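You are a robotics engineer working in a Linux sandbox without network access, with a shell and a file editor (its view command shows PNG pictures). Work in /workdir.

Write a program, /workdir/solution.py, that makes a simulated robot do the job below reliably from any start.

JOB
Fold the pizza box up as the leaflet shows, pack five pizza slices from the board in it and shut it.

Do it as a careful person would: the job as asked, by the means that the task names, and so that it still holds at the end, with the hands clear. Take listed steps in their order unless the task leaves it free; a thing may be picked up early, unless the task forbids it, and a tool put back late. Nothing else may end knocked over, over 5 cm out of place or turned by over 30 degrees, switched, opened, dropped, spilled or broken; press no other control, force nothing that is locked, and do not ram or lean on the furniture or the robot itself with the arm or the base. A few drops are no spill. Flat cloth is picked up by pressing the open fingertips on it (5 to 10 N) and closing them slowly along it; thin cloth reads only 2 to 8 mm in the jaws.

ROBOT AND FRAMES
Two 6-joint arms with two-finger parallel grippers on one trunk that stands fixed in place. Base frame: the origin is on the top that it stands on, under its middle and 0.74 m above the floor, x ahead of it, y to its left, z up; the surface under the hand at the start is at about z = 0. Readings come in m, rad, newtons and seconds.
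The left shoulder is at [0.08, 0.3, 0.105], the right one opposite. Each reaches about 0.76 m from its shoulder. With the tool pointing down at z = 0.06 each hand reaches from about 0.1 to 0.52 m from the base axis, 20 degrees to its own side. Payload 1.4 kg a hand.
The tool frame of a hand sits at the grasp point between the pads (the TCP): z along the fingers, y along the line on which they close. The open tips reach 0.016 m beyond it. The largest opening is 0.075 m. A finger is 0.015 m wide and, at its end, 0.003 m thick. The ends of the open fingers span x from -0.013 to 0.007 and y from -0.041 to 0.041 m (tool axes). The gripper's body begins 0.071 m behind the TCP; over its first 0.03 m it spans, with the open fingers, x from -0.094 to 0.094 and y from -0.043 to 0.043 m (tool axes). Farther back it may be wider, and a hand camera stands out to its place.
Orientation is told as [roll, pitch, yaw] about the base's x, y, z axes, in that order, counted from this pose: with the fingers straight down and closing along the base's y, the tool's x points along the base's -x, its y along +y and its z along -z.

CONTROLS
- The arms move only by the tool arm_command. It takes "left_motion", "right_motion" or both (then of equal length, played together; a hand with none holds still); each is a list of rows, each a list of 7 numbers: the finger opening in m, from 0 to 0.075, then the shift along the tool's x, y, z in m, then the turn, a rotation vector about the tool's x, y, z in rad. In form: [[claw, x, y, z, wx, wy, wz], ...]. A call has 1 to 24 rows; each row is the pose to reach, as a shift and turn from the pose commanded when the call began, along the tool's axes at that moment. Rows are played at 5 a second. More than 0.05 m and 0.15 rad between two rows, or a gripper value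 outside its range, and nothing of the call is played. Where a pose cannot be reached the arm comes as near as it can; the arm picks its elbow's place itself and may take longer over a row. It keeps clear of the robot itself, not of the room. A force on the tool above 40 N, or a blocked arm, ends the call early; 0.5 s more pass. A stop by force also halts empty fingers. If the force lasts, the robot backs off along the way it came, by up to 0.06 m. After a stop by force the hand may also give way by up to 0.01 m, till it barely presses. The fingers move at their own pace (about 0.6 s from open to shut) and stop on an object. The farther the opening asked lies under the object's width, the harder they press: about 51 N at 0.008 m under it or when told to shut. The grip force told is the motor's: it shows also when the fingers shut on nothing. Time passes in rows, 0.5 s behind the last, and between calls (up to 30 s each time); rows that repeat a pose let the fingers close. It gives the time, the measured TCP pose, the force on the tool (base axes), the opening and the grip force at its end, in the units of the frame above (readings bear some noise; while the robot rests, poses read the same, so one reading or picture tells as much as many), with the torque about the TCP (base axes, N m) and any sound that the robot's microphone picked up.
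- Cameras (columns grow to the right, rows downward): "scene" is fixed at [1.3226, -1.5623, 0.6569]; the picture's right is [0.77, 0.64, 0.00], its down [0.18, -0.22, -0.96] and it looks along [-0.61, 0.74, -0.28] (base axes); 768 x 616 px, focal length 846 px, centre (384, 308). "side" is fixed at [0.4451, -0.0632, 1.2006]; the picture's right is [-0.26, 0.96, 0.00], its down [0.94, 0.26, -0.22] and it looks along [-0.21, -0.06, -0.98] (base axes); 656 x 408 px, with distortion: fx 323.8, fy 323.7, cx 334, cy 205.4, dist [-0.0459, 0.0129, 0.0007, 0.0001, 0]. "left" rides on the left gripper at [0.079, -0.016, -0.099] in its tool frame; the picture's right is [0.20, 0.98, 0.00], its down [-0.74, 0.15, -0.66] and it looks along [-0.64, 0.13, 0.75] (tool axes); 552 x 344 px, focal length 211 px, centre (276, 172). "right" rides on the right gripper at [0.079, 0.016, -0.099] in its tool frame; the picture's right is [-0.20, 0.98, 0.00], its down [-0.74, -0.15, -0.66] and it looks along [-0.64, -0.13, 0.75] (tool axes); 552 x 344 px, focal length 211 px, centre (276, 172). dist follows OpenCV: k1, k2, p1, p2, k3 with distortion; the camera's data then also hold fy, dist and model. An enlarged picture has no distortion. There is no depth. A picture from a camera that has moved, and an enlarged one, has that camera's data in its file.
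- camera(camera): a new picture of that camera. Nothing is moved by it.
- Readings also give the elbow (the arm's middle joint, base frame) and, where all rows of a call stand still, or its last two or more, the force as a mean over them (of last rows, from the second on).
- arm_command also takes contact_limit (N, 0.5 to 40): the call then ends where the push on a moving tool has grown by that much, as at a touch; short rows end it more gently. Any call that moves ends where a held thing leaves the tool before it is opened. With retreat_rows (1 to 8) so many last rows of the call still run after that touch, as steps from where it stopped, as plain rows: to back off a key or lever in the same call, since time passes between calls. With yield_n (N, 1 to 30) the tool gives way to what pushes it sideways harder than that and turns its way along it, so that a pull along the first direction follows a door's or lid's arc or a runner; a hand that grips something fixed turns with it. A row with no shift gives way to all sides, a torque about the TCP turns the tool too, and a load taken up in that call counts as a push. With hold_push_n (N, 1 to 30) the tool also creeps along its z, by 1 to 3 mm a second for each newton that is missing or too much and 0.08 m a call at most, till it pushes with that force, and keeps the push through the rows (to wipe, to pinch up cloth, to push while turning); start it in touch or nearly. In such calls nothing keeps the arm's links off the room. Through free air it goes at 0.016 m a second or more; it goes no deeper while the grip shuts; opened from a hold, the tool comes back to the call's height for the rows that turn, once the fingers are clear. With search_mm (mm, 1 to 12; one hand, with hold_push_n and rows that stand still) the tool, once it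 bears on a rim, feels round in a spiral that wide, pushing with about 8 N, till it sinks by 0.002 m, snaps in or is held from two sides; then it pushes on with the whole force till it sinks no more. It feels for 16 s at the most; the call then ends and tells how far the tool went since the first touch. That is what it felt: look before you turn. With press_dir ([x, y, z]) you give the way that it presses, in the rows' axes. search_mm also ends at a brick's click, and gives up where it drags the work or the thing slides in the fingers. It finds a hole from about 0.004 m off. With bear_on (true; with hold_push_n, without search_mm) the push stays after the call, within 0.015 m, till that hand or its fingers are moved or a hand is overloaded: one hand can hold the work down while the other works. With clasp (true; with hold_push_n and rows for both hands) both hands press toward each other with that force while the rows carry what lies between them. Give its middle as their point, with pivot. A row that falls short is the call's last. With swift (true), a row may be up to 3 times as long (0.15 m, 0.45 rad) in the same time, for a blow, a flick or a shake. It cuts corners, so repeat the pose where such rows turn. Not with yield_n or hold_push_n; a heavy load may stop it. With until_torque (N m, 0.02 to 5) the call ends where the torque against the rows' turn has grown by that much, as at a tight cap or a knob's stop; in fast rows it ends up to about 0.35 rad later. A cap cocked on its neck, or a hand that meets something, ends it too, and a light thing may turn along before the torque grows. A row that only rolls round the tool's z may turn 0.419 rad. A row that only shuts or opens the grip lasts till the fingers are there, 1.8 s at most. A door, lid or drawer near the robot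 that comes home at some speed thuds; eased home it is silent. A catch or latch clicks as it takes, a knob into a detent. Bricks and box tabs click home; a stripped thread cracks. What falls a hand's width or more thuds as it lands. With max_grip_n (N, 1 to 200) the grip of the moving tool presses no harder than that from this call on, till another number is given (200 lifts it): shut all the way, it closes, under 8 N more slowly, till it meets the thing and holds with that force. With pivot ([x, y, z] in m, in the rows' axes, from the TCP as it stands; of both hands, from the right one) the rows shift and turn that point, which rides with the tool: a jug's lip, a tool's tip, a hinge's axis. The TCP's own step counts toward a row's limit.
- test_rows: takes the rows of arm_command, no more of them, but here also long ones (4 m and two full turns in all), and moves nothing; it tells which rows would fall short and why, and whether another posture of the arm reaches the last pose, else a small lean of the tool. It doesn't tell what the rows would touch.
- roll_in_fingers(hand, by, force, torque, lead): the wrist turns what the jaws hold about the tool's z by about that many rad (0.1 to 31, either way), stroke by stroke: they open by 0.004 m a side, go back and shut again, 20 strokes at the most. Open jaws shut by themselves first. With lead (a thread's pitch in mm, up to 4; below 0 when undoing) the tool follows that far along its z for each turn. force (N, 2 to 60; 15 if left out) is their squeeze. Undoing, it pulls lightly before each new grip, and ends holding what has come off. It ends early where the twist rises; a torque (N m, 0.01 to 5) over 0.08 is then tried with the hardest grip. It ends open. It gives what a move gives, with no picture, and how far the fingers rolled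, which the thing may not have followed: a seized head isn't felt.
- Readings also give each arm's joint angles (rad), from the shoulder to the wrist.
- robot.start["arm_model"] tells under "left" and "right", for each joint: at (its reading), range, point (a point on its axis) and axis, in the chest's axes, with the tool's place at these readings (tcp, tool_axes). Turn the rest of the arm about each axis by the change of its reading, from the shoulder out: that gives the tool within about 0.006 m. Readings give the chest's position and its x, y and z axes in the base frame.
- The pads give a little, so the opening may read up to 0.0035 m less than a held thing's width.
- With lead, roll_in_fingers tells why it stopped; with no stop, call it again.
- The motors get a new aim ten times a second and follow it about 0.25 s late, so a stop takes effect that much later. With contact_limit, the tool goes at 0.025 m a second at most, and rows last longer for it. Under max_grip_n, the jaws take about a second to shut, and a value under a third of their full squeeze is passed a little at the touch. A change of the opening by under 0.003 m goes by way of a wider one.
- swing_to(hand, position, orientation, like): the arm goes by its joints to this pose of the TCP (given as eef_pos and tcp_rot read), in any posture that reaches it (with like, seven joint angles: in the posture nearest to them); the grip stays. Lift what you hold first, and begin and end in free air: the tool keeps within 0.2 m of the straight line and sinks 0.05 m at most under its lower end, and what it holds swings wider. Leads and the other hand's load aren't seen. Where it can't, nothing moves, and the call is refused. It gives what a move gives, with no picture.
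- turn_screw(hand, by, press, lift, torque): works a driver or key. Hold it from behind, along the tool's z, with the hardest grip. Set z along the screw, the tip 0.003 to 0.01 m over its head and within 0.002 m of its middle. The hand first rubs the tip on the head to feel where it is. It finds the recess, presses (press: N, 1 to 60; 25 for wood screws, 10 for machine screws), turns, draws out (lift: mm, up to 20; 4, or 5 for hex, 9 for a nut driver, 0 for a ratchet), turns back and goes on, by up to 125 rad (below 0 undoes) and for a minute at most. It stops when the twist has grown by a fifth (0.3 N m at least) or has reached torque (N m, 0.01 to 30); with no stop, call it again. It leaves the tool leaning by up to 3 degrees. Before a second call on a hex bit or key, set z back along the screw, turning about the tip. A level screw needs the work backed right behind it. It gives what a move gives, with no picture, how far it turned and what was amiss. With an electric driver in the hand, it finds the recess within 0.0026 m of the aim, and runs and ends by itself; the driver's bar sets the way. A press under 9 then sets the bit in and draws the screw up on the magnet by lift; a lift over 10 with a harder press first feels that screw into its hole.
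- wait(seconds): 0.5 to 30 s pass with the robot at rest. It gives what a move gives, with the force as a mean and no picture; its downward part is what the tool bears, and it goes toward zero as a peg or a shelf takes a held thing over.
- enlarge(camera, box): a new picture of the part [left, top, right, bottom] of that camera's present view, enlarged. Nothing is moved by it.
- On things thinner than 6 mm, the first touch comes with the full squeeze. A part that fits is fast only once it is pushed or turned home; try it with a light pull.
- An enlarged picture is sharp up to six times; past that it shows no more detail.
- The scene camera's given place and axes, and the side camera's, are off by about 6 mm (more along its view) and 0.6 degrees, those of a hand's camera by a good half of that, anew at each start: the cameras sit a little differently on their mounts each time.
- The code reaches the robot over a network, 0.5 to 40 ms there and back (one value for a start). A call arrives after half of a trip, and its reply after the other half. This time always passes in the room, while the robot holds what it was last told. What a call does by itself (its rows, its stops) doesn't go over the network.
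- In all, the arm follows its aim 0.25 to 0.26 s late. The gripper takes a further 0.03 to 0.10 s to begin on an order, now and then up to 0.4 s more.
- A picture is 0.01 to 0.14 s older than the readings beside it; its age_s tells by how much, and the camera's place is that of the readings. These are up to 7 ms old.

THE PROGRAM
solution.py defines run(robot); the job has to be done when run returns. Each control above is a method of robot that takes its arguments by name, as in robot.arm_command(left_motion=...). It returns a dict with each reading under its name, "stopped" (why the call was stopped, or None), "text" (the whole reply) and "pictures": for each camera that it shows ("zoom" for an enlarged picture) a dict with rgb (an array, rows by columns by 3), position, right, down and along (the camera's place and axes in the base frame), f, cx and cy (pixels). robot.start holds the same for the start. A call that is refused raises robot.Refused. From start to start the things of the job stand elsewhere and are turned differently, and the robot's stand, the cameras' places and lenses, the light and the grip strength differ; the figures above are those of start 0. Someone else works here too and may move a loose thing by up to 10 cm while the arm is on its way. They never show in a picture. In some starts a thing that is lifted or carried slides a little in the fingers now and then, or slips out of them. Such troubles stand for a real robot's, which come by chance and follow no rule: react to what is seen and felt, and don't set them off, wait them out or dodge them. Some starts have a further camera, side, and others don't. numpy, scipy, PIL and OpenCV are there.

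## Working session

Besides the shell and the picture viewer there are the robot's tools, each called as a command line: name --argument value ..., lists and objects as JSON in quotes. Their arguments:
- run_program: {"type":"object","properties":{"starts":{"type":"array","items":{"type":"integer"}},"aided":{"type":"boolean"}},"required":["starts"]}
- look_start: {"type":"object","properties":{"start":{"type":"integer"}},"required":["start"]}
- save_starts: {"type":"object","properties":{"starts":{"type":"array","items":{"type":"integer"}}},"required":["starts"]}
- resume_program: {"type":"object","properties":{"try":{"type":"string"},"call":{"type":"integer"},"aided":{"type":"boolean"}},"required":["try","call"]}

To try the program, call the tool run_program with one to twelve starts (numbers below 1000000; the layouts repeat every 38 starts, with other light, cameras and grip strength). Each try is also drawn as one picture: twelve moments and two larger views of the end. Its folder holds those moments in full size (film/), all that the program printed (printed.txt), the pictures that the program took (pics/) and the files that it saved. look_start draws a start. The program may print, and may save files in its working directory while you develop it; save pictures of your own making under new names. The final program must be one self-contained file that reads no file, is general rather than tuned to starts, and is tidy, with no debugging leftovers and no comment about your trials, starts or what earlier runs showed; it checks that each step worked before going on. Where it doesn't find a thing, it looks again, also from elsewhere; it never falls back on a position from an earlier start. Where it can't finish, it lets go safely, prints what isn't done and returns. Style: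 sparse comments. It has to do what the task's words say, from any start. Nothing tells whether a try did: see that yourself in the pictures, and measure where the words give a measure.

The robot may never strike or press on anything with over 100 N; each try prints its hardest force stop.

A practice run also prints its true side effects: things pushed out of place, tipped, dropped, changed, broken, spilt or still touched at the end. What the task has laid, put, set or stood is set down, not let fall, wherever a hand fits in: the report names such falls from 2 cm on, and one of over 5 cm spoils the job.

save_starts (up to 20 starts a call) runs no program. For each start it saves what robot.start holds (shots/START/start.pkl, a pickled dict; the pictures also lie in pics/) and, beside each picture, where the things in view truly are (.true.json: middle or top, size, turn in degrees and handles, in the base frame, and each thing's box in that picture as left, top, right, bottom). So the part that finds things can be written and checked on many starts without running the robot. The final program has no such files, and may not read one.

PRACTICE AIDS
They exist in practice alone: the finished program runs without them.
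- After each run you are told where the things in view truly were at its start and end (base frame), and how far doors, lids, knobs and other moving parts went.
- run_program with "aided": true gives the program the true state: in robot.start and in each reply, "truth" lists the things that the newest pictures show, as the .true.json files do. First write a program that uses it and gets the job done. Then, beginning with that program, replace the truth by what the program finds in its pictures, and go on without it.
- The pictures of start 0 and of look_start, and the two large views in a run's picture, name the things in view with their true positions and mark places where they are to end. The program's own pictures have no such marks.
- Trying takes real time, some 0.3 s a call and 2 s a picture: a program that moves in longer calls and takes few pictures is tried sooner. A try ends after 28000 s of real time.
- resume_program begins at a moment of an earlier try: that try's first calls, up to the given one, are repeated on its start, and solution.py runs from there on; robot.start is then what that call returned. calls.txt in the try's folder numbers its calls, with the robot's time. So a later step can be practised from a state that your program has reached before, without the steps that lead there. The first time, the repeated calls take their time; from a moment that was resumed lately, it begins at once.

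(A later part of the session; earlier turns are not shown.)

```bash
cd /workdir; cat src/kin.py src/body.py src/world.py
```

```text
# The gripper as boxes in the tool's axes: fingers, rail, motor and camera.
GRIPPER = np.array([((-50, -45, -54), (7, 45, 16)), ((-94, -47, -75), (7, 47, -54)), ((-94, -33, -200), (-12, 33, -75)),
                    ((-12, -28, -122), (98, 28, -88))]) / 1000


class Chain:
    """Closed-form kinematics of one arm, measured off the robot's own arm model."""

    def __init__(self, start, hand):
        m = start['arm_model'][hand]
        chest = vec(*start['chest position'])
        use = [0, 1, 3, 4, 5, 6]
        self.at = np.array(m['at'])[use]
        self.range = np.array(m['range'])[use]
        self.point = np.array(m['point'])[use] + chest
        self.axis = np.array([unit(vec(*a)) for a in np.array(m['axis'])[use]])
        u, _, vt = np.linalg.svd(np.array(m['tool_axes']).T)
        self.home = pose(chest + m['tcp'], u @ vt)
        self.twist = np.zeros((6, 4, 4))
        self.twist[:, :3, :3] = np.cross(np.eye(3), self.axis[:, None])
        self.twist[:, :3, 3] = np.cross(self.point, self.axis)
        self.base = self.point[0, :2]
        self.sign = np.sign([self.axis[0, 2], 1, 1, 1, 1, 1])
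        out = np.cross(self.axis[1], Z)
        self.yaw0 = math.atan2(out[1], out[0]) - self.sign[0] * self.at[0]
        n = np.cross(self.axis[4], self.axis[5])
        s = np.linalg.solve(np.column_stack([self.axis[4], -self.axis[5], n]), self.point[5] - self.point[4])
        wrist = self.point[4] + s[0] * self.axis[4]
        self.wrist = apply(inv(self.home), wrist)
        plane = [complex(p[2], (p[:2] - self.base) @ out[:2]) for p in (*self.point[1:4], wrist)]
        self.shoulder = plane[0]
        self.links = np.diff(plane)
        self.rest = turn(Z, -self.yaw0 - self.sign[0] * self.at[0])
        self.tilt_axis = self.rest @ self.axis[4]
        self.roll_axis = self.rest @ self.axis[5]

    def frames(self, q):
        """How each link has moved from the model's posture; for one posture or a stack of them."""
        d = (np.asarray(q) - self.at)[..., None, None]
        T = np.eye(4) + np.sin(d) * self.twist + (1 - np.cos(d)) * (self.twist @ self.twist)
        return list(itertools.accumulate(np.moveaxis(T, -3, 0), np.matmul))

    def forward(self, q):
        return self.frames(q)[-1] @ self.home

    def jacobian(self, q):
        F = self.frames(q)
        axis = np.array([T[:3, :3] @ a for T, a in zip(F, self.axis)])
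        point = np.array([apply(T, p) for T, p in zip(F, self.point)])
        return np.hstack([np.cross(axis, (F[-1] @ self.home)[:3, 3] - point), axis]).T

    def joints(self, Ts, error=0.0):
        """Joint readings for a stack of tool poses, and how far each pose is from the arm's limits (rad)."""
        Ts = np.asarray(Ts)
        R = Ts[:, :3, :3]
        w = Ts[:, :3, 3] + R @ self.wrist
        d = w[:, :2] - self.base
        yaw = np.arctan2(d[:, 1], d[:, 0])
        out = np.column_stack([np.cos(yaw), np.sin(yaw), 0 * yaw])
        side = np.cross(Z, out)
        z = R[:, :, 2]
        lean = np.arcsin(np.clip((z * side).sum(1), -1, 1))
        pitch = np.arctan2((z * out).sum(1), z[:, 2]) % (2 * math.pi)
        z0 = self.rest @ self.home[:3, 2]
        swing = pitch - math.atan2(z0[0], z0[2]) % (2 * math.pi)
        a, b, c = self.links
        reach = w[:, 2] + 1j * np.hypot(*d.T) - c * np.exp(1j * swing) - self.shoulder
        cos = (np.abs(reach) ** 2 - abs(a) ** 2 - abs(b) ** 2) / (2 * abs(a) * abs(b))
        bend = np.arccos(np.clip(cos, -1, 1))
        d3 = bend - np.angle(b / a)
        d2 = np.angle(reach / (a + b * np.exp(1j * d3)))
        q = np.empty((len(Ts), 6))
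        q[:, 0] = self.sign[0] * wrap(yaw - self.yaw0)
        q[:, 1] = self.at[1] + d2
        q[:, 2] = self.at[2] + d3
        q[:, 3] = self.at[3] + wrap(swing - d2 - d3)
        q[:, 4] = self.at[4] + np.sign(self.tilt_axis[0]) * (lean - math.asin(z0[1]))
        x = np.cross(side, z)
        x /= np.maximum(np.linalg.norm(x, axis=1, keepdims=True), 1e-9)
        roll = np.arctan2((np.cross(x, R[:, :, 0]) * z).sum(1), (x * R[:, :, 0]).sum(1))
        x0, h0 = unit(np.cross(Y, z0)), self.rest @ self.home[:3, 0]
        roll -= math.atan2(np.cross(x0, h0) @ z0, x0 @ h0)
        q[:, 5] = self.at[5] + np.sign(self.roll_axis @ z0) * wrap(roll)
        q -= error
        room = np.minimum(q - self.range[:, 0], self.range[:, 1] - q).min(1)
        room = np.minimum(room, np.where(cos < 1, bend - 0.25, -0.25 - (cos - 1)))
        close = np.nonzero((np.hypot(*d.T) < 0.27) & (room > 0))[0]
        for share, radius in ((0, 0.062), (0.25, 0.041), (0.5, 0.041)):
            spot = self.shoulder + share * a * np.exp(1j * d2[close, None])
            spot = np.r_[self.base, 0] + spot.imag * out[close] + spot.real * Z - Ts[close, :3, 3]
            spot = np.einsum('nji,nj->ni', R[close], spot)[:, None]
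            apart = np.linalg.norm(np.maximum(np.maximum(GRIPPER[:, 0] - spot, spot - GRIPPER[:, 1]), 0), axis=2).min(1)
            room[close] = np.minimum(room[close], 10 * (apart - radius))
        return q, room


HANDS = ('left', 'right')
TIP = 0.016
# Convex pieces of one finger, closed, on the tool's +y side, and of the gripper's body (tool axes).
FINGER = [np.array([(x, y, z) for x0, x1, t, z in piece for x in (x0, x1) for y in (0, t)]) / 1000 for piece in (
    [(-4, 6, 3, 16), (-27, 7, 8, -8)], [(-27, 7, 8, -8), (-52, 7, 17, -32)], [(-52, 7, 17, -32), (-92, 7, 24, -43), (-92, 7, 24, -56)])]


def block(lo, hi):
    return np.array([(x, y, z) for x in (lo[0], hi[0]) for y in (lo[1], hi[1]) for z in (lo[2], hi[2])], float)


RAIL, MOTOR, MOUNT = (block(*corners) for corners in GRIPPER[1:])
POST = [(vec(0, 0, 0.005), vec(0, 0, 0.07), 0.05), (vec(0, 0, 0.07), vec(-0.16, 0, 0.62), 0.025)]


def finger_pieces(opening):
    return [(p + (0, opening / 2, 0)) * (1, s, 1) for p in FINGER for s in (1, -1)]


def arm_capsules(chain, q):
    p = [apply(T, a) for T, a in zip(chain.frames(q), chain.point)]
    wrist = apply(chain.forward(q), chain.wrist)
    return [(p[0] * (1, 1, 0), p[0], 0.042), (p[0], p[1], 0.052), (p[1], p[2], 0.04), (p[2], p[2] + 0.3 * (p[3] - p[2]), 0.065),
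            (p[2], p[3], 0.055), (p[3], wrist, 0.045), (wrist, wrist + 1.6 * (p[4] - wrist), 0.042)]


def capsule_hull(a, b, r):
    ball = np.vstack([np.eye(3), -np.eye(3), block(-np.ones(3), np.ones(3)) / 3 ** 0.5]) * r * 1.15
    return np.vstack([a + ball, b + ball])


def nudge(x):
    return pose(x[:3], turn(x[3:6], 1.0))


def read_pose(reply, hand):
    return pose(reply[hand + '_eef_pos'], Rotation.from_euler('xyz', reply[hand + '_tcp_rot']).as_matrix() @ DOWN)


def read_joints(reply, hand):
    return np.array(reply[hand + '_joint angles'])[[0, 1, 3, 4, 5, 6]]


def weight_torques(chain, q):
    F = chain.frames(q)
    p = [apply(T, a) for T, a in zip(F, chain.point)]
    tool = F[-1] @ chain.home
    loads = [(1, 1.3, (p[1] + p[2]) / 2), (2, 0.9, (p[2] + p[3]) / 2), (3, 0.45, p[4]),
             (4, 0.4, apply(tool, (-0.044, 0, -0.16))), (5, 0.6, apply(tool, (-0.035, 0, -0.085)))]
    tau = np.zeros(6)
    for j in range(1, 6):
        arm = sum(m * (c - p[j]) for link, m, c in loads if link >= j)
        a = F[j][:3, :3] @ chain.axis[j]
        tau[j] = 9.81 * (arm[0] * a[1] - arm[1] * a[0])
    return tau


class View:
    """One picture, with the robot's readings at that time."""

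    def __init__(self, camera, picture, reply):
        self.camera, self.reply = camera, reply
        self.rgb = picture['rgb']
        self.f, self.centre = picture['f'], vec(picture['cx'], picture['cy']) - 0.5
        if 'dist' in picture:
            K = np.array([[self.f, 0, self.centre[0]], [0, picture.get('fy', self.f), self.centre[1]], [0, 0, 1]])
            K2 = K.copy()
            K2[1, 1] = self.f
            self.rgb = cv2.undistort(self.rgb, K, np.array(picture['dist'], float), None, K2)
        u, _, vt = np.linalg.svd(np.column_stack([picture['right'], picture['down'], picture['along']]))
        self.told = pose(picture['position'], u @ vt)
        self.log = np.log(self.rgb.astype(np.float32) + 12)
        self.gray = self.log.mean(2)
        self.size = vec(*self.gray.shape[::-1])
        self.slip = np.zeros(6)
        self.hidden = None

    def project(self, eye, points):
        q = (points - eye[:3, 3]) @ eye[:3, :3]
        return q[..., :2] / np.maximum(q[..., 2:], 1e-3) * self.f + self.centre, q[..., 2]

    def within(self, uv, margin=0):
        return ((uv > margin) & (uv < self.size - 1 - margin)).all(-1)

    def sample(self, image, uv, outside=np.nan):
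        uv = np.clip(uv, -1e4, 1e4).astype(np.float32)
        return cv2.remap(image, uv[..., 0], uv[..., 1], cv2.INTER_LINEAR, borderValue=(outside,) * 4)


class World:
    """A running estimate of the box's place and folds, and of the errors of the arms and cameras."""

    ARM = [0.005] * 3 + [0.015] * 3 + [0.015] * 3 + [0.05] * 3 + [0.002, 0.003, 0.006, 0.004] + [0.004] * 2
    LENS = [0.003] * 3 + [0.005] * 3
    FIXED = [0.01] * 3 + [0.012] * 3
    SLIP = vec(0.0005, 0.0005, 0.0005, 0.002, 0.002, 0.002)

    def __init__(self, start):
        self.chain = {h: Chain(start, h) for h in HANDS}
        parts = {'box': [0.0] * 6, 'folds': [0.0] * len(FOLDS), 'scene': self.FIXED, 'side': self.FIXED}
        for h in HANDS:
            parts[h + ' arm'], parts[h] = self.ARM, self.LENS
        ends = np.cumsum([len(p) for p in parts.values()])
        self.part = {k: np.arange(e - len(p), e) for (k, p), e in zip(parts.items(), ends)}
        self.x = np.zeros(ends[-1])
        self.P = np.diag(np.concatenate(list(parts.values())) ** 2)

    def box(self, x=None):
        b = (self.x if x is None else x)[self.part['box']]
        return flat_pose(b[0], b[1], b[2]) @ nudge([0, 0, b[3], b[4], b[5], 0])

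    def folds(self, x=None):
        return dict(zip(FOLDS, (self.x if x is None else x)[self.part['folds']]))

    def fold(self, name):
        return self.x[self.index(name)]

    def index(self, name):
        return self.part['folds'][FOLDS.index(name)]

    def assume(self, i, value, spread):
        self.x[i] = value
        self.P[i, :] = self.P[:, i] = 0
        self.P[i, i] = np.square(spread)

    def put_box(self, T, shift=0.01, twist=0.03):
        self.assume(self.part['box'], [T[0, 3], T[1, 3], yaw_of(T), 0, 0, 0], [shift, shift, twist, 0, 0, 0])

    def loosen(self, shift, twist):
        i = self.part['box'][:3]
        self.P[i, i] += np.square([shift, shift, twist])

    def joint_error(self, hand, tau, x):
        e = x[self.part[hand + ' arm']]
        d = e[6:12].copy()
        d[1:5] += e[12:16] * (tau[1:5] - (6, 3.5, 0, 0))
        d[3:5] += e[16:18] * np.tanh(tau[3:5] / 0.05)
        return d

    def tool(self, hand, reply, x=None, tau=None):
        """Where the tool truly is at these readings."""
        x = self.x if x is None else x
        chain, q = self.chain[hand], read_joints(reply, hand)
        tau = weight_torques(chain, q) if tau is None else tau
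        true = nudge(x[self.part[hand + ' arm']]) @ chain.forward(q + self.joint_error(hand, tau, x))
        return true @ inv(chain.forward(q)) @ read_pose(reply, hand)

    def felt(self, hand, reply, spot, height, spread):
        """Takes in that this spot of the tool bears on something of known height."""
        z = apply(self.tool(hand, reply), spot)[2]
        J = np.zeros(len(self.x))
        for i in self.part[hand + ' arm']:
            x = self.x.copy()
            x[i] += 1e-5
            J[i] = (apply(self.tool(hand, reply, x), spot)[2] - z) / 1e-5
        gain = self.P @ J / (J @ self.P @ J + spread ** 2)
        self.x = self.x + gain * (height - z)
        self.P = self.P - np.outer(gain, J @ self.P)

    def motor_joints(self, hand, Ts):
        """The joint readings at which the tool truly is at these poses."""
        chain = self.chain[hand]
        q = chain.joints(inv(nudge(self.x[self.part[hand + ' arm']])) @ np.asarray(Ts))[0]
        return np.array([a - self.joint_error(hand, weight_torques(chain, a), self.x) for a in q])

    def reach(self, hand, Ts):
        """The posture at each of these true poses, and the room that the arm has there."""
        error = self.joint_error(hand, vec(0, 6, 3.5, 0, 0, 0), self.x)
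        q, room = self.chain[hand].joints(Ts, error)
        return q + error, room

    def eye(self, view, x=None, slip=None):
        x = self.x if x is None else x
        slip = view.slip if slip is None else slip
        error = nudge(x[self.part[view.camera]])
        if view.camera not in HANDS:
            return view.told @ error @ nudge(slip * 0.2)
        mount = inv(read_pose(view.reply, view.camera)) @ view.told
        return self.tool(view.camera, view.reply, x) @ nudge(slip) @ mount @ error

    def robot_mask(self, view):
        eye = self.eye(view)
        hulls = [capsule_hull(*c) for c in POST]
        for h in HANDS:
            tool = self.tool(h, view.reply)
            pieces = finger_pieces(view.reply[h + '_width']) + [RAIL]
            capsules = arm_capsules(self.chain[h], read_joints(view.reply, h))
            if h == view.camera:
                capsules = capsules[:3]
            else:
                pieces += [MOTOR, MOUNT]
            hulls += [apply(tool, p) for p in pieces] + [capsule_hull(*c) for c in capsules]
        mask = np.zeros(view.gray.shape, np.uint8)
        for points in hulls:
            depth = (points - eye[:3, 3]) @ eye[:3, 2] - 0.02
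            front, behind = np.nonzero(depth > 0)[0], np.nonzero(depth <= 0)[0]
            if not len(front):
                continue
            cuts = [points[i] + (points[j] - points[i]) * depth[i] / (depth[i] - depth[j]) for i in front for j in behind]
            uv = view.project(eye, np.array(list(points[front]) + cuts))[0]
            cv2.fillConvexPoly(mask, cv2.convexHull(np.clip(uv, -2e4, 2e4).astype(np.int32)), 1)
        return cv2.dilate(mask, np.ones((7, 7), np.uint8)).astype(np.float32)

    def frames(self, x=None):
        box = self.box(x)
        return np.array([box @ T for T in panel_frames(self.folds(x)).values()])

    def marks(self, view, x=None):
        """The edge points that this view should show."""
        x = self.x if x is None else x
        eye, frames = self.eye(view, x), self.frames(x)
        local = np.einsum('pji,pj->pi', frames[:, :3, :3], eye[:3, 3] - frames[:, :3, 3])
        seen_from = local[MARK_PANEL]
        upper = seen_from[:, 2] > THICK / 2
        place = np.column_stack([MARK_XY, np.where(upper, THICK, 0.0)])
        ray = seen_from - place
        length = np.linalg.norm(ray, axis=1)
        R = frames[MARK_PANEL, :3, :3]
        points = np.einsum('nij,nj->ni', R, place) + frames[MARK_PANEL, :3, 3]
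        angle = np.abs(x[self.part['folds']])[MARK_FOLD]
        crease = MARK_FOLD >= 0
        ridge = crease & (angle < 0.2)
        keep = ~crease | (ridge & upper & (MARK_PANEL == MARK_FOLD + 1)) | (crease & ~upper & (angle > 0.9))
        keep &= np.abs(ray[:, 2]) > 0.1 * length
        uv, depth = view.project(eye, points)
        keep &= (depth > 0.03) & view.within(uv, -20)
        index = np.nonzero(keep)[0]
        clear = np.ones(len(index), bool)
        for i, name in enumerate(NAMES):
            p = (points[index] - frames[i, :3, 3]) @ frames[i, :3, :3]
            a, b = p[:, 2] - THICK / 2, local[i, 2] - THICK / 2
            through = np.nonzero((a * b < 0) & (MARK_PANEL[index] != i))[0]
            s = (a[through] / (a[through] - b))[:, None]
            clear[through[inside(PANELS[name]['outline'], p[through, :2] * (1 - s) + local[i, :2] * s)]] = False
        index = index[clear]
        out = np.einsum('nij,nj->ni', R[index, :, :2], MARK_NORMAL[index])
        along = view.project(eye, points[index] + 0.001 * np.cross(R[index, :, 2], out))[0] - uv[index]
        across = view.project(eye, points[index] + 0.001 * out)[0] - uv[index]
        scale = np.linalg.norm(along, axis=1) + 1e-9
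        normal = along[:, ::-1] * (1, -1) / scale[:, None]
        width = (across * normal).sum(1)
        band = (ray[index, :2] * MARK_NORMAL[index]).sum(1) / length[index] * THICK * view.f / depth[index]
        return dict(index=index, place=place[index], uv=uv[index], normal=normal * np.sign(width)[:, None], width=np.abs(width),
                    weight=np.minimum(1, scale), ridge=ridge[index], cut=~crease[index], band=band)

    def evidence(self, view, m, reach):
        """How much each place across each mark looks like that edge, in half pixels; and where it can't be seen."""
        if view.hidden is None:
            view.hidden = self.robot_mask(view)
        pad = 24
        steps = np.arange(-2 * reach - pad, 2 * reach + pad + 1) / 2
        line = m['uv'][:, None] + m['normal'][:, None] * steps[:, None]
        along = m['normal'][:, None, ::-1] * (1, -1)
        profile = np.mean([view.sample(view.gray, line + k * along) for k in (-2, 0, 2)], 0)
        blind = ndimage.maximum_filter1d(np.isnan(profile) | (view.sample(view.hidden, line, 1) > 0), 7)
        profile = np.nan_to_num(profile, nan=4.0)
        slope = 2 * ndimage.gaussian_filter1d(profile, 1.5, order=1)
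        rising = np.where(m['cut'] & (m['band'] > 1), 0.0, np.where(m['cut'], 0.6, 0.8))[:, None]
        strength = np.maximum(np.tanh(-slope / 0.09), rising * np.tanh(slope / 0.09)) ** 2
        peak = np.abs(slope)
        for sigma, rows in ((2.5, m['width'] < 0.9), (4.5, (m['width'] >= 0.9) & (m['width'] < 1.6)), (7.0, m['width'] >= 1.6)):
            rows = rows & m['ridge']
            dip = ndimage.gaussian_filter1d(profile[rows] - profile[rows].mean(1, keepdims=True), sigma, order=2) * sigma ** 2
            even = np.abs(ndimage.gaussian_filter1d(profile[rows], sigma, order=1) * sigma) < 0.04
            strength[rows] = 0.5 * np.tanh(np.maximum(dip, 0) / 0.02) ** 2 * (dip < 0.07) * even
            peak[rows] = dip
        strength *= (peak >= np.roll(peak, 1, 1)) & (peak > np.roll(peak, -1, 1)) & ~blind
        return strength[:, pad:-pad], blind[:, pad:-pad]

    def slopes(self, view, m):
        """How far each mark moves across its edge per unit of each unknown, and of the view's own slip."""
        def pixels(frames, eye):
            T = frames[MARK_PANEL[m['index']]]
            points = np.einsum('nij,nj->ni', T[:, :3, :3], m['place']) + T[:, :3, 3]
            return (view.project(eye, points)[0] * m['normal']).sum(1)

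        frames, eye = self.frames(), self.eye(view)
        now = pixels(frames, eye)
        J = np.zeros((len(now), len(self.x) + 6))
        shape = np.r_[self.part['box'], self.part['folds']]
        for i in np.r_[shape, self.part[view.camera], self.part.get(view.camera + ' arm', [])].astype(int):
            if self.P[i, i] > 0:
                x = self.x.copy()
                x[i] += 1e-5
                J[:, i] = ((pixels(self.frames(x), eye) if i in shape else pixels(frames, self.eye(view, x))) - now) / 1e-5
        for i, d in enumerate(np.eye(6)):
            J[:, len(self.x) + i] = (pixels(frames, self.eye(view, slip=view.slip + 1e-5 * d)) - now) / 1e-5
        return J

    def fit(self, views):
        """Moves the estimate to where the pictures show the card's edges. Gives the share of them found."""
        n, x0 = len(self.x), self.x.copy()
        value, basis = np.linalg.eigh(self.P)
        root = linalg.block_diag((basis * np.sqrt(np.maximum(value, 0)))[:, value > 1e-14], *[np.diag(self.SLIP)] * len(views))
        z = np.zeros(root.shape[1])
        rng = np.random.default_rng(0)
        for stage, most in enumerate((70, 12, 5)):
            sets = [(k, v, m) for k, v in enumerate(views) for m in [self.marks(v)] if len(m['index']) > 5]
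            if not sets:
                self.x = x0
                return 0.0
            rows = []
            for k, v, m in sets:
                J = self.slopes(v, m)
                rows.append(J[:, :n] @ root[:n] + J[:, n:] @ root[n + 6 * k:n + 6 * k + 6])
            A = np.vstack(rows)
            spread = np.percentile(np.linalg.norm(A, axis=1), 90)
            reach = int(np.clip(3 * spread, 5, most))
            strength, blind = (np.vstack(a) for a in zip(*[self.evidence(v, m, reach) for _, v, m in sets]))
            weight = np.concatenate([m['weight'] for _, _, m in sets])
            u, s, vt = np.linalg.svd(A, full_matrices=False)
            vt = vt[s > 0.05]
            tries = 1 if stage == 2 else int(np.clip(2 * reach, 8, 120))
            start = rng.normal(size=(tries, len(vt))) * min(0.9, reach / spread / 3)
            start[0] = 0
            step, H, found, at = self.climb(A @ vt.T, strength, weight, reach, vt @ z, start)
            z = z + vt.T @ step
            self.x = x0 + root[:n] @ z
            for k, v in enumerate(views):
                v.slip = root[n + 6 * k:n + 6 * k + 6] @ z
        weight = weight * ~blind[np.arange(len(at)), at] * np.concatenate([m['cut'] for _, _, m in sets])
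        share = (weight * found).sum() / (weight.sum() + 5)
        if share < 0.3:
            self.x = x0
            for v in views:
                v.slip = np.zeros(6)
        else:
            gain = root[:n] @ vt.T
            self.P = self.P - gain @ (np.eye(len(H)) - np.linalg.inv(H)) @ gain.T
        return share

    @staticmethod
    def climb(A, strength, weight, reach, z, steps):
        places = np.arange(-2 * reach, 2 * reach + 1) / 2
        rows = np.arange(len(A))
        for blur in np.geomspace(max(1.2, reach / 5), 0.9 if reach < 8 else 1.5, 4):
            kernel = np.exp(-0.5 * (np.arange(-int(6 * blur), int(6 * blur) + 1) / 2 / blur) ** 2)
            mass = ndimage.correlate1d(strength, kernel, mode='constant')
            moment = ndimage.correlate1d(strength * places, kernel, mode='constant')
            for _ in range(4):
                at = np.clip(np.round(2 * (steps @ A.T + reach)).astype(int), 0, len(places) - 1)
                a = mass[rows, at]
                pull = weight * a / (a + 0.15) * 0.25 / blur ** 2
                H = (A.T * pull[:, None].astype(np.float32)) @ A + np.eye(A.shape[1])
                steps = np.linalg.solve(H, ((pull * moment[rows, at] / (a + 1e-9)) @ A - z)[..., None])[..., 0]
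            score = 0.5 * (weight * np.minimum(a, 1)).sum(1) - 0.5 * ((z + steps) ** 2).sum(1)
            order = np.argsort(-score)[:max(3, len(steps) // 2)]
            steps = steps[order]
        best = order[0]
        return steps[0], H[best], np.minimum(a[best], 1), at[best]
```

```bash
cd /workdir; cat src/space.py src/rig.py src/ops.py src/site.py
```

```text
# The gripper as balls (x, y, z, radius in tool axes): one closed finger, and the body.
FINGER_BALLS = np.array([(x, y, z, r) for xs, y, z, r in [
    ((1,), 1.5, 12, 4), ((2, -12), 3, 2, 5), ((2, -11, -24), 4, -10, 5.5), ((0, -18, -37), 7, -24, 8), ((-3, -28, -55), 10, -38, 11),
    ((-5, -42, -80), 12, -50, 12)] for x in xs]) / 1000
BODY_BALLS = np.array([(x, y, -65, 12) for x in (-83, -57, -31, -4) for y in (-36, -12, 12, 36)]
                      + [(-53, 0, z, 44) for z in (-110, -150, -190)] + [(x, 0, -110, 27) for x in (10, 42, 74)]) / 1000
FINGERS = 2 * len(FINGER_BALLS)
HAND_BALLS = np.vstack([FINGER_BALLS, FINGER_BALLS * (1, -1, 1, 1), BODY_BALLS])
SPREAD = np.outer(np.sign(HAND_BALLS[:, 1]) * (np.arange(len(HAND_BALLS)) < FINGERS), (0, 0.5, 0, 0))


def carried(Ts, balls):
    centres = apply(Ts, balls[..., :3])
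    return np.concatenate([centres, np.broadcast_to(balls[..., 3:], centres.shape[:-1] + (1,))], -1)


def string_of_balls(capsules, counts):
    return np.concatenate([np.concatenate([a + (b - a) * s, np.full(a.shape[:-1] + (1,), r)], -1)[..., None, :]
                           for (a, b, r), n in zip(capsules, counts) for s in np.linspace(0, 1, n)], -2)


def hand_balls(Ts, jaw):
    return carried(Ts, HAND_BALLS + np.asarray(jaw)[..., None, None] * SPREAD)


def arm_balls(chain, qs, jaw):
    """Fingers, gripper body and arm, for a stack of postures."""
    return np.concatenate([hand_balls(chain.forward(qs), jaw), string_of_balls(arm_capsules(chain, qs)[2:], (6, 2, 5, 2, 2))], -2)


class Space:
    """Things to keep clear of: slabs (frame, low corner, high corner) and balls."""

    def __init__(self, slabs=(), balls=None):
        self.slabs = list(slabs)
        balls = np.zeros((0, 4)) if balls is None else balls.reshape(-1, 4)
        self.trees = [(r, spatial.cKDTree(balls[balls[:, 3] == r, :3])) for r in np.unique(balls[:, 3])]

    def clearance(self, balls):
        """The free distance around each ball."""
        centre = balls[..., :3]
        free = np.ones(centre.shape[:-1])
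        for T, low, high in self.slabs:
            p = (centre - T[:3, 3]) @ T[:3, :3]
            free = np.minimum(free, np.linalg.norm(np.maximum(np.maximum(low - p, p - high), 0), axis=-1))
        for r, tree in self.trees:
            free = np.minimum(free, tree.query(centre, distance_upper_bound=r + 0.12)[0] - r)
        return free - balls[..., 3]


TABLE_SLAB = (np.eye(4), vec(-2, -2, -1), vec(2, 2, 0))
POST_BALLS = string_of_balls(POST, (2, 16))


def card_slabs(box, folds, without=()):
    return [(box @ T, vec(*PANELS[name]['outline'].min(0), 0), vec(*PANELS[name]['outline'].max(0), THICK))
            for name, T in panel_frames(folds).items() if name not in without]


def lying(folds):
    return [name for name, T in panel_frames(folds).items() if apply(T, np.insert(PANELS[name]['outline'], 2, 0, 1))[:, 2].max() < 0.008]


def joint_path(postures, step=0.07):
    out = [postures[0][None]]
    for a, b in zip(postures, postures[1:]):
        out.append(np.linspace(a, b, 1 + max(1, math.ceil(np.abs(b - a).max() / step)))[1:])
    return np.vstack(out)


def free_path(chain, space, qa, qb, jaw, load=None):
    """Postures that lead from qa to qb through free air, or None."""
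    low, high = chain.range[:, 0] + 0.1, chain.range[:, 1] - 0.1

    def free(qs):
        balls, Ts = arm_balls(chain, qs, jaw), chain.forward(qs)
        if load is not None:
            balls = np.concatenate([balls, carried(Ts, load)], -2)
        return np.column_stack([space.clearance(balls), chain.joints(Ts)[1] / 6])

    def raised(q, by):
        up = chain.joints([shifted(chain.forward(q), by * Z)])[0][0]
        return np.clip(np.r_[up[:5], q[5]], low, high)

    def routes():
        rng = np.random.default_rng(1)
        yield []
        for top in (0.08, 0.11, 0.15, 0.2, 0.26):
            yield [raised(q, max(0.0, top - chain.forward(q)[2, 3])) for q in (qa, qb)]
        for k in range(200):
            middle = np.clip((qa + qb) / 2 + rng.normal(size=6) * (0.2 + k / 200), low, high)
            yield [raised(qa, rng.uniform(0, 0.12)), raised(middle, rng.uniform(0, 0.2)), raised(qb, rng.uniform(0, 0.12))]

    ends = free(np.array([qa, qb])) - 0.003
    for route in routes():
        qs = joint_path([qa, *route, qb])
        gone = np.r_[0, np.cumsum(np.abs(np.diff(qs, axis=0)).max(1))][:, None]
        need = np.minimum(0.015, np.minimum(ends[0] + 0.015 * gone, ends[1] + 0.015 * (gone[-1] - gone)))
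        if (free(qs) >= need).all():
            return [qa, *route, qb]


STIFFNESS = vec(200, 220, 220, 12, 11, 10)
OPEN = 0.075


class Snag(Exception):
    """A move that did not go as planned."""


def other(hand):
    return HANDS[1 - HANDS.index(hand)]


def tip_pose(point, R, side=0.0):
    """The tool pose that puts the fingertips' middle (or the spot `side` along the tool's y) at the point."""
    return pose(point - R @ vec(0, side, TIP), R)


class Step:
    """One aim of a hand: true tool pose, opening asked, a force to exert at a point, and the opening expected."""

    def __init__(self, T, jaw, force=(0, 0, 0), at=None, span=None):
        self.T, self.jaw, self.span = T, jaw, jaw if span is None else span
        at = apply(T, (0, 0, TIP)) if at is None else at
        self.wrench = np.r_[force, np.cross(at - T[:3, 3], force)]

    def placed(self, frame):
        out = Step(frame @ self.T, self.jaw, span=self.span)
        out.wrench = (self.wrench.reshape(2, 3) @ frame[:3, :3].T).ravel()
        return out


class Rig:
    """Moves the hands in true coordinates, allowing for the arms' errors and softness."""

    def __init__(self, robot):
        self.robot, self.now = robot, robot.start
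        self.lenses = {name: View(name, picture, None) for name, picture in robot.start['pictures'].items()}
        self.world = World(robot.start)
        self.command, self.aim, self.synced = {}, {}, {}
        for hand in HANDS:
            self.rebase(hand, min(OPEN, self.now[hand + '_width']))

    def call(self, name, **args):
        reply = getattr(self.robot, name)(**args)
        if 'left_eef_pos' in reply:
            self.now = reply
        return reply

    def tool(self, hand):
        return self.world.tool(hand, self.now)

    def width(self, hand):
        return self.now[hand + '_width']

    def posture(self, hand, T=None):
        return self.world.chain[hand].joints([self.aim[hand].T if T is None else T])[0][0]

    def balls(self, hand):
        return arm_balls(self.world.chain[hand], self.posture(hand), self.width(hand))

    def rebase(self, hand, jaw):
        self.command[hand], self.aim[hand], self.synced[hand] = read_pose(self.now, hand), Step(self.tool(hand), jaw), False

    def motor_poses(self, hand, steps):
        chain = self.world.chain[hand]
        out = []
        for step, q in zip(steps, self.world.motor_joints(hand, [s.T for s in steps])):
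            if step.wrench.any():
                q = q + chain.jacobian(q).T @ step.wrench / STIFFNESS
            out.append(chain.forward(np.clip(q, chain.range[:, 0] + 0.03, chain.range[:, 1] - 0.03)))
        return out

    def between(self, hand, steps, pace, twist):
        """Fills in rows between the steps, so that none is longer than pace (m) and twist (rad)."""
        out, a = [], self.aim[hand]
        for b in steps:
            jaw = a.jaw if abs(b.jaw - a.jaw) < 0.0032 and b.jaw > 0 else b.jaw
            d, angle = gap(a.T, b.T)
            n = max(1, math.ceil(max(d / pace, angle / twist, np.abs(b.wrench - a.wrench)[:3].max() / 5) - 0.01))
            for s in np.arange(1, n + 1) / n:
                out.append(Step(blend(a.T, b.T, s), jaw))
                out[-1].wrench = a.wrench + s * (b.wrench - a.wrench)
            a = out[-1]
        return out

    def move(self, hand, *steps, pace=0.03, twist=0.145, rest=0, **options):
        rows = self.between(hand, steps, pace, twist)
        rows += rows[-1:] * rest
        aims, last = [], self.command[hand]
        for row, T in zip(rows, self.motor_poses(hand, rows)):
            d, angle = gap(last, T)
            n = max(1, math.ceil(max(d / 0.049, angle / 0.149)))
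            aims += [(blend(last, T, k / n), row) for k in range(1, n + 1)]
            last = T
        for k in range(0, len(aims), 24):
            part = aims[k:k + 24]
            shifts = [inv(self.command[hand]) @ T for T, _ in part]
            motion = [[float(np.clip(row.jaw, 0, OPEN)), *D[:3, 3].tolist(), *rotvec(D[:3, :3]).tolist()]
                      for D, (_, row) in zip(shifts, part)]
            reply = self.call('arm_command', **{hand + '_motion': motion}, **options)
            self.command[hand], self.aim[hand] = part[-1]
            if reply['stopped'] or any('out of reach' in key for key in reply):
                for h in HANDS if reply['stopped'] else [hand]:
                    self.rebase(h, self.aim[h].jaw)
                raise Snag(reply['stopped'] or 'out of reach')

    def swing(self, hand, T):
        M = self.motor_poses(hand, [Step(T, 0)])[0]
        like = np.insert(self.posture(hand, M), 2, 0).tolist()
        orientation = Rotation.from_matrix(M[:3, :3] @ DOWN).as_euler('xyz').tolist()
        try:
            reply = self.call('swing_to', hand=hand, position=M[:3, 3].tolist(), orientation=orientation, like=like)
        except self.robot.Refused as refusal:
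            raise Snag(str(refusal))
        if reply['stopped']:
            self.rebase(hand, self.aim[hand].jaw)
            raise Snag(reply['stopped'])
        self.command[hand], self.aim[hand], self.synced[hand] = M, Step(T, self.aim[hand].jaw), True

    def feel(self, hand, step, spot, height):
        """Touches down with this spot of the tool on something of known height. Gives the error that remains."""
        self.move(hand, Step(shifted(step.T, 0.006 * Z), step.jaw), rest=1)
        free = self.now[hand + '_force'][2]
        for dz in np.arange(0, -0.022, -0.003):
            self.move(hand, Step(shifted(step.T, dz * Z), step.jaw, -7 * Z), pace=0.004, rest=1)
            push = self.now[hand + '_force'][2] - free
            if push > 3.5:
                break
        else:
            raise Snag('nothing under the finger')
        height -= 0.00015 * push
        self.world.felt(hand, self.now, spot, height, 0.0007)
        self.aim[hand] = Step(self.tool(hand), step.jaw, -7 * Z)
        return apply(self.tool(hand), spot)[2] - height

    def view(self, camera, around=None, half=0.3):
        if around is None:
            return View(camera, self.call('camera', camera=camera)['pictures'][camera], self.now)
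        whole = self.lenses[camera]
        centre, depth = whole.project(self.world.eye(whole), np.asarray(around, float))
        size = np.minimum(whole.size, whole.size / whole.size[0] * 2 * half * whole.f / depth)
        corner = np.clip(centre - size / 2, 0, whole.size - size)
        box = [int(a) for a in (*corner, *(corner + size))]
        return View(camera, self.call('enlarge', camera=camera, box=box)['pictures']['zoom'], self.now)


# The ways to work the card, all in the box's frame. Angles are in degrees here.
WIDTH = {'side': 0.0492, 'wing': 0.0411, 'flap': 0.0413, 'inner': 0.0537}
PLACES = {'side': (0, -0.04, 0.04), 'wing': (-0.215, -0.235, -0.195), 'flap': (0, -0.04, 0.04, -0.08, 0.08),
          'inner': (0, -0.035, 0.035)}


def kind(name):
    return name.rstrip('+-')


def sign(name):
    return -1 if name[-1] == '-' else 1


def frames_at(angles):
    return panel_frames({name: rad(a) for name, a in angles.items()})


def span(a, b, step):
    return np.linspace(a, b, 2 + int(abs(b - a) / step))


class Move:
    def __init__(self, *steps, feel=None, **options):
        self.steps, self.feel, self.options = steps, feel, options


class Way:
    """One way to do a job: its moves, what speaks against it, and the spots that need the table under them."""

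    def __init__(self, *moves, cost=0.0, ground=()):
        self.moves, self.cost, self.ground = moves, cost, np.reshape(ground, (-1, 3))
        self.steps = [s for m in moves for s in m.steps]
        self.Ts = np.array([s.T for s in self.steps])
        self.spans = np.array([s.span for s in self.steps])


class Crease:
    """A place on a crease that lies on the table, with one fingertip inside of it and one outside."""

    def __init__(self, name, s, flip):
        panel = PANELS['rim' if name == 'inner' else name]
        self.along, self.out = panel['axis'], np.cross(Z, panel['axis'])
        self.point = panel['point'] * (1, 1, 0) + s * np.abs(self.along)
        self.width, self.flip = WIDTH[kind(name)], flip

    def step(self, inside, roll, width, jaw=None, press=0, lift=0.0):
        anchor = self.point - inside * self.out + (THICK + lift) * Z
        R = turn(self.along, rad(roll)) @ axes(-Z, self.flip * self.out)
        return Step(tip_pose(anchor, R, -self.flip * width / 2), width if jaw is None else jaw, -press * Z, anchor, width)

    def across(self, inside, roll, bite):
        s = min(0.99, (inside * math.sin(rad(roll)) + bite) / self.width)
        return inside * math.cos(rad(roll)) + self.width * math.sqrt(1 - s * s)


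def lever(name, s, flip, rest, top=48):
    """One fingertip pins the card inside the crease; the other squeezes the panel's edge and rolls it up."""
    c = Crease(name, s, flip)
    flat = rest < 8
    bite = 0.0 if flat else c.width * math.sin(rad(rest))
    inside = min(0.018 if flat else 0.028, 0.067 - c.width * math.cos(rad(rest)))
    first = -3 if flat else 0
    press, grip = (22, 14 if flat else 10) if name == 'inner' else (20, 12 if flat else 8)
    last = c.across(inside, top, bite)
    return Way(Move(c.step(inside, first, OPEN, lift=0.02 + bite)),
               Move(c.step(inside, first, OPEN), feel=(0, -flip * OPEN / 2, TIP)),
               Move(c.step(inside, first, c.across(inside, first, bite), 0, 14), pace=0.003, rest=2, max_grip_n=7),
               Move(*[c.step(inside, r, c.across(inside, r, bite), 0, press) for r in np.linspace(first, top, 8)], max_grip_n=grip, rest=1),
               Move(c.step(inside, top, last, OPEN, 3), c.step(inside, top - 10, OPEN, lift=0.004), c.step(inside, 15, OPEN, lift=0.01),
                    c.step(0.01, 0, OPEN, lift=0.06)),
               ground=[c.point - inside * c.out, c.point + c.width * c.out])


def overfold(name, s, flip, rest, top, seconds):
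    """Pinches a raised panel and holds it well past upright, so that it stays up."""
    c = Crease(name, s, flip)
    wide = c.width * max(0, math.cos(rad(rest))) + 0.018
    pinch = c.step(0.0015, 0, THICK, 0, lift=0.007 if top < 50 else 0.014)

    def rolled(r, jaw=0):
        return Step(about(c.point + THICK / 2 * Z, c.along, rad(r)) @ pinch.T, jaw)

    return Way(Move(c.step(0.007, 0, wide, lift=c.width + 0.01)),
               Move(c.step(0.007, 0, wide, lift=0.005), rest=1),
               Move(c.step(0.007, 0, wide, 0, lift=0.005), pinch, pace=0.005, rest=2, max_grip_n=30),
               Move(*map(rolled, span(0, top, 8)[1:]), rest=5 * seconds, max_grip_n=200),
               Move(*map(rolled, span(top, 0, 8)[1:]), *[c.step(0.007, 0, 0.03, lift=z) for z in (0.007, 0.007, c.width + 0.01)]),
               ground=[c.point])


def turn_ear(name, flip, angles, first, top):
    """Pinches an ear from above and turns it in about its crease."""
    side, end = PANELS[name]['parent'], np.sign(PANELS[name]['point'][0])

    def at(s, e, jaw=0, lift=0.0, facing=None):
        F = frames_at({side: s, name: e})[name]
        G = frames_at({side: 85, name: e if facing is None else facing})[name]
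        tip = apply(F, (end * 0.112, sign(name) * 0.154, THICK / 2)) + lift * Z
        return Step(tip_pose(tip, axes(-sign(name) * G[:3, 1], flip * G[:3, 2])), jaw)

    rest = max(first, min(top, 0.59 * top - 1))
    return Way(Move(at(angles[side], angles[name], 0.044, 0.034, first)),
               Move(at(angles[side], angles[name], 0.044, 0, first), rest=1),
               Move(at(85, first), rest=2, max_grip_n=40),
               Move(*[at(85, e) for e in span(first, top, 8)[1:]], rest=5),
               Move(*[at(85, e) for e in span(top, rest, 8)[1:]], at(85, rest, 0.04), at(81, rest, 0.04), at(81, rest, 0.04, 0.034)),
               cost=(first - angles[name]) / 40 + (150 - top) / 30)


def lock_front(s, flip, curl, tilt=32):
    """The outer finger raises the front wall; the inner finger then folds the inner wall down till the tabs click."""
    hinge = vec(0.079, s, THICK / 2)

    def way(angle):
        return vec(math.cos(rad(angle)), 0, math.sin(rad(angle)))

    def step(outer, tilt, width, push=0, press=0, jaw=None):
        R = axes(way(270 - tilt), flip * way(-tilt))
        return Step(tip_pose(outer, R, flip * width / 2), width if jaw is None else jaw, -push * X - press * Z, outer, width)

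    def raising(front):
        outer = hinge + 0.046 * way(front) + THICK / 2 * way(front - 90)
        return step(outer, tilt, OPEN, 8)

    def folding(total):
        rim = hinge + 0.0491 * Z + 0.0067 * way(45 + total / 2)
        inner = rim + 0.036 * way(total) + THICK / 2 * way(total - 90)
        outer = vec(0.0805, s, min(0.046, inner[2] - 0.004 * (270 - total) / 20))
        d = inner - outer
        lean = min(tilt, deg(math.atan2(d[2], -d[0])))
        return step(outer, lean, np.linalg.norm(d), 4, 5)

    home = vec(0.0805, s, 0.015)
    start = vec(0.144, s, 0.001)
    return Way(Move(step(start + 0.06 * way(90 - tilt), tilt, OPEN)),
               Move(step(start, tilt, OPEN), feel=(0, flip * OPEN / 2, TIP)),
               Move(step(start - 0.008 * X, tilt, OPEN, 4, 2), *map(raising, span(6, 91, 8)), pace=0.006, rest=1),
               Move(step(vec(0.0805, s, 0.046), tilt, 0.05, 7), rest=2),
               Move(*map(folding, span(90 + curl + 10, 262, 8)), rest=1),
               Move(step(home, 0, 0.01, jaw=0), rest=4),
               Move(step(home + 0.008 * X, 0, 0.03), step(home + 0.008 * X, 0, 0.03), step(home + 0.008 * X + 0.05 * Z, 0, 0.03)),
               ground=[start])


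BOARD = vec(0.1175, 0.15, 0.012)
SLICE = vec(0.021, 0.0525, 0.02)


def outside(frame, half, xy):
    """The distance of points from a rectangle on the table; below zero inside it."""
    d = np.abs((xy[..., :2] - frame[:2, 3]) @ frame[:2, :2]) - half[:2]
    return np.linalg.norm(np.maximum(d, 0), axis=-1) + np.minimum(d.max(-1), 0)


class Site:
    """The table and what stands on it besides the box."""

    def __init__(self, table, half, board, slices):
        self.table, self.half, self.board, self.slices = table, half, board, slices

    def slabs(self):
        return [(self.board, BOARD * (-1, -1, 0), BOARD)] + [(T, SLICE * (-1, -1, 0), SLICE) for T in self.slices]

    def support(self, xy):
        return -outside(self.table, self.half, xy)

    def room(self, xy, height):
        """The free distance around points of the card that are at this height."""
        free = outside(self.board, BOARD, xy) if height < 0.05 else np.ones(len(xy))
        behind = xy[:, 0] - 0.08 + np.maximum(0, 0.42 - np.abs(xy[:, 1]))
        free = np.minimum(free, behind)
        if height > 0.008:
            for foot in ((0.06, 0.3), (0.06, -0.3), (0, 0)):
                free = np.minimum(free, np.linalg.norm(xy - foot, axis=1) - 0.06)
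        return free
```

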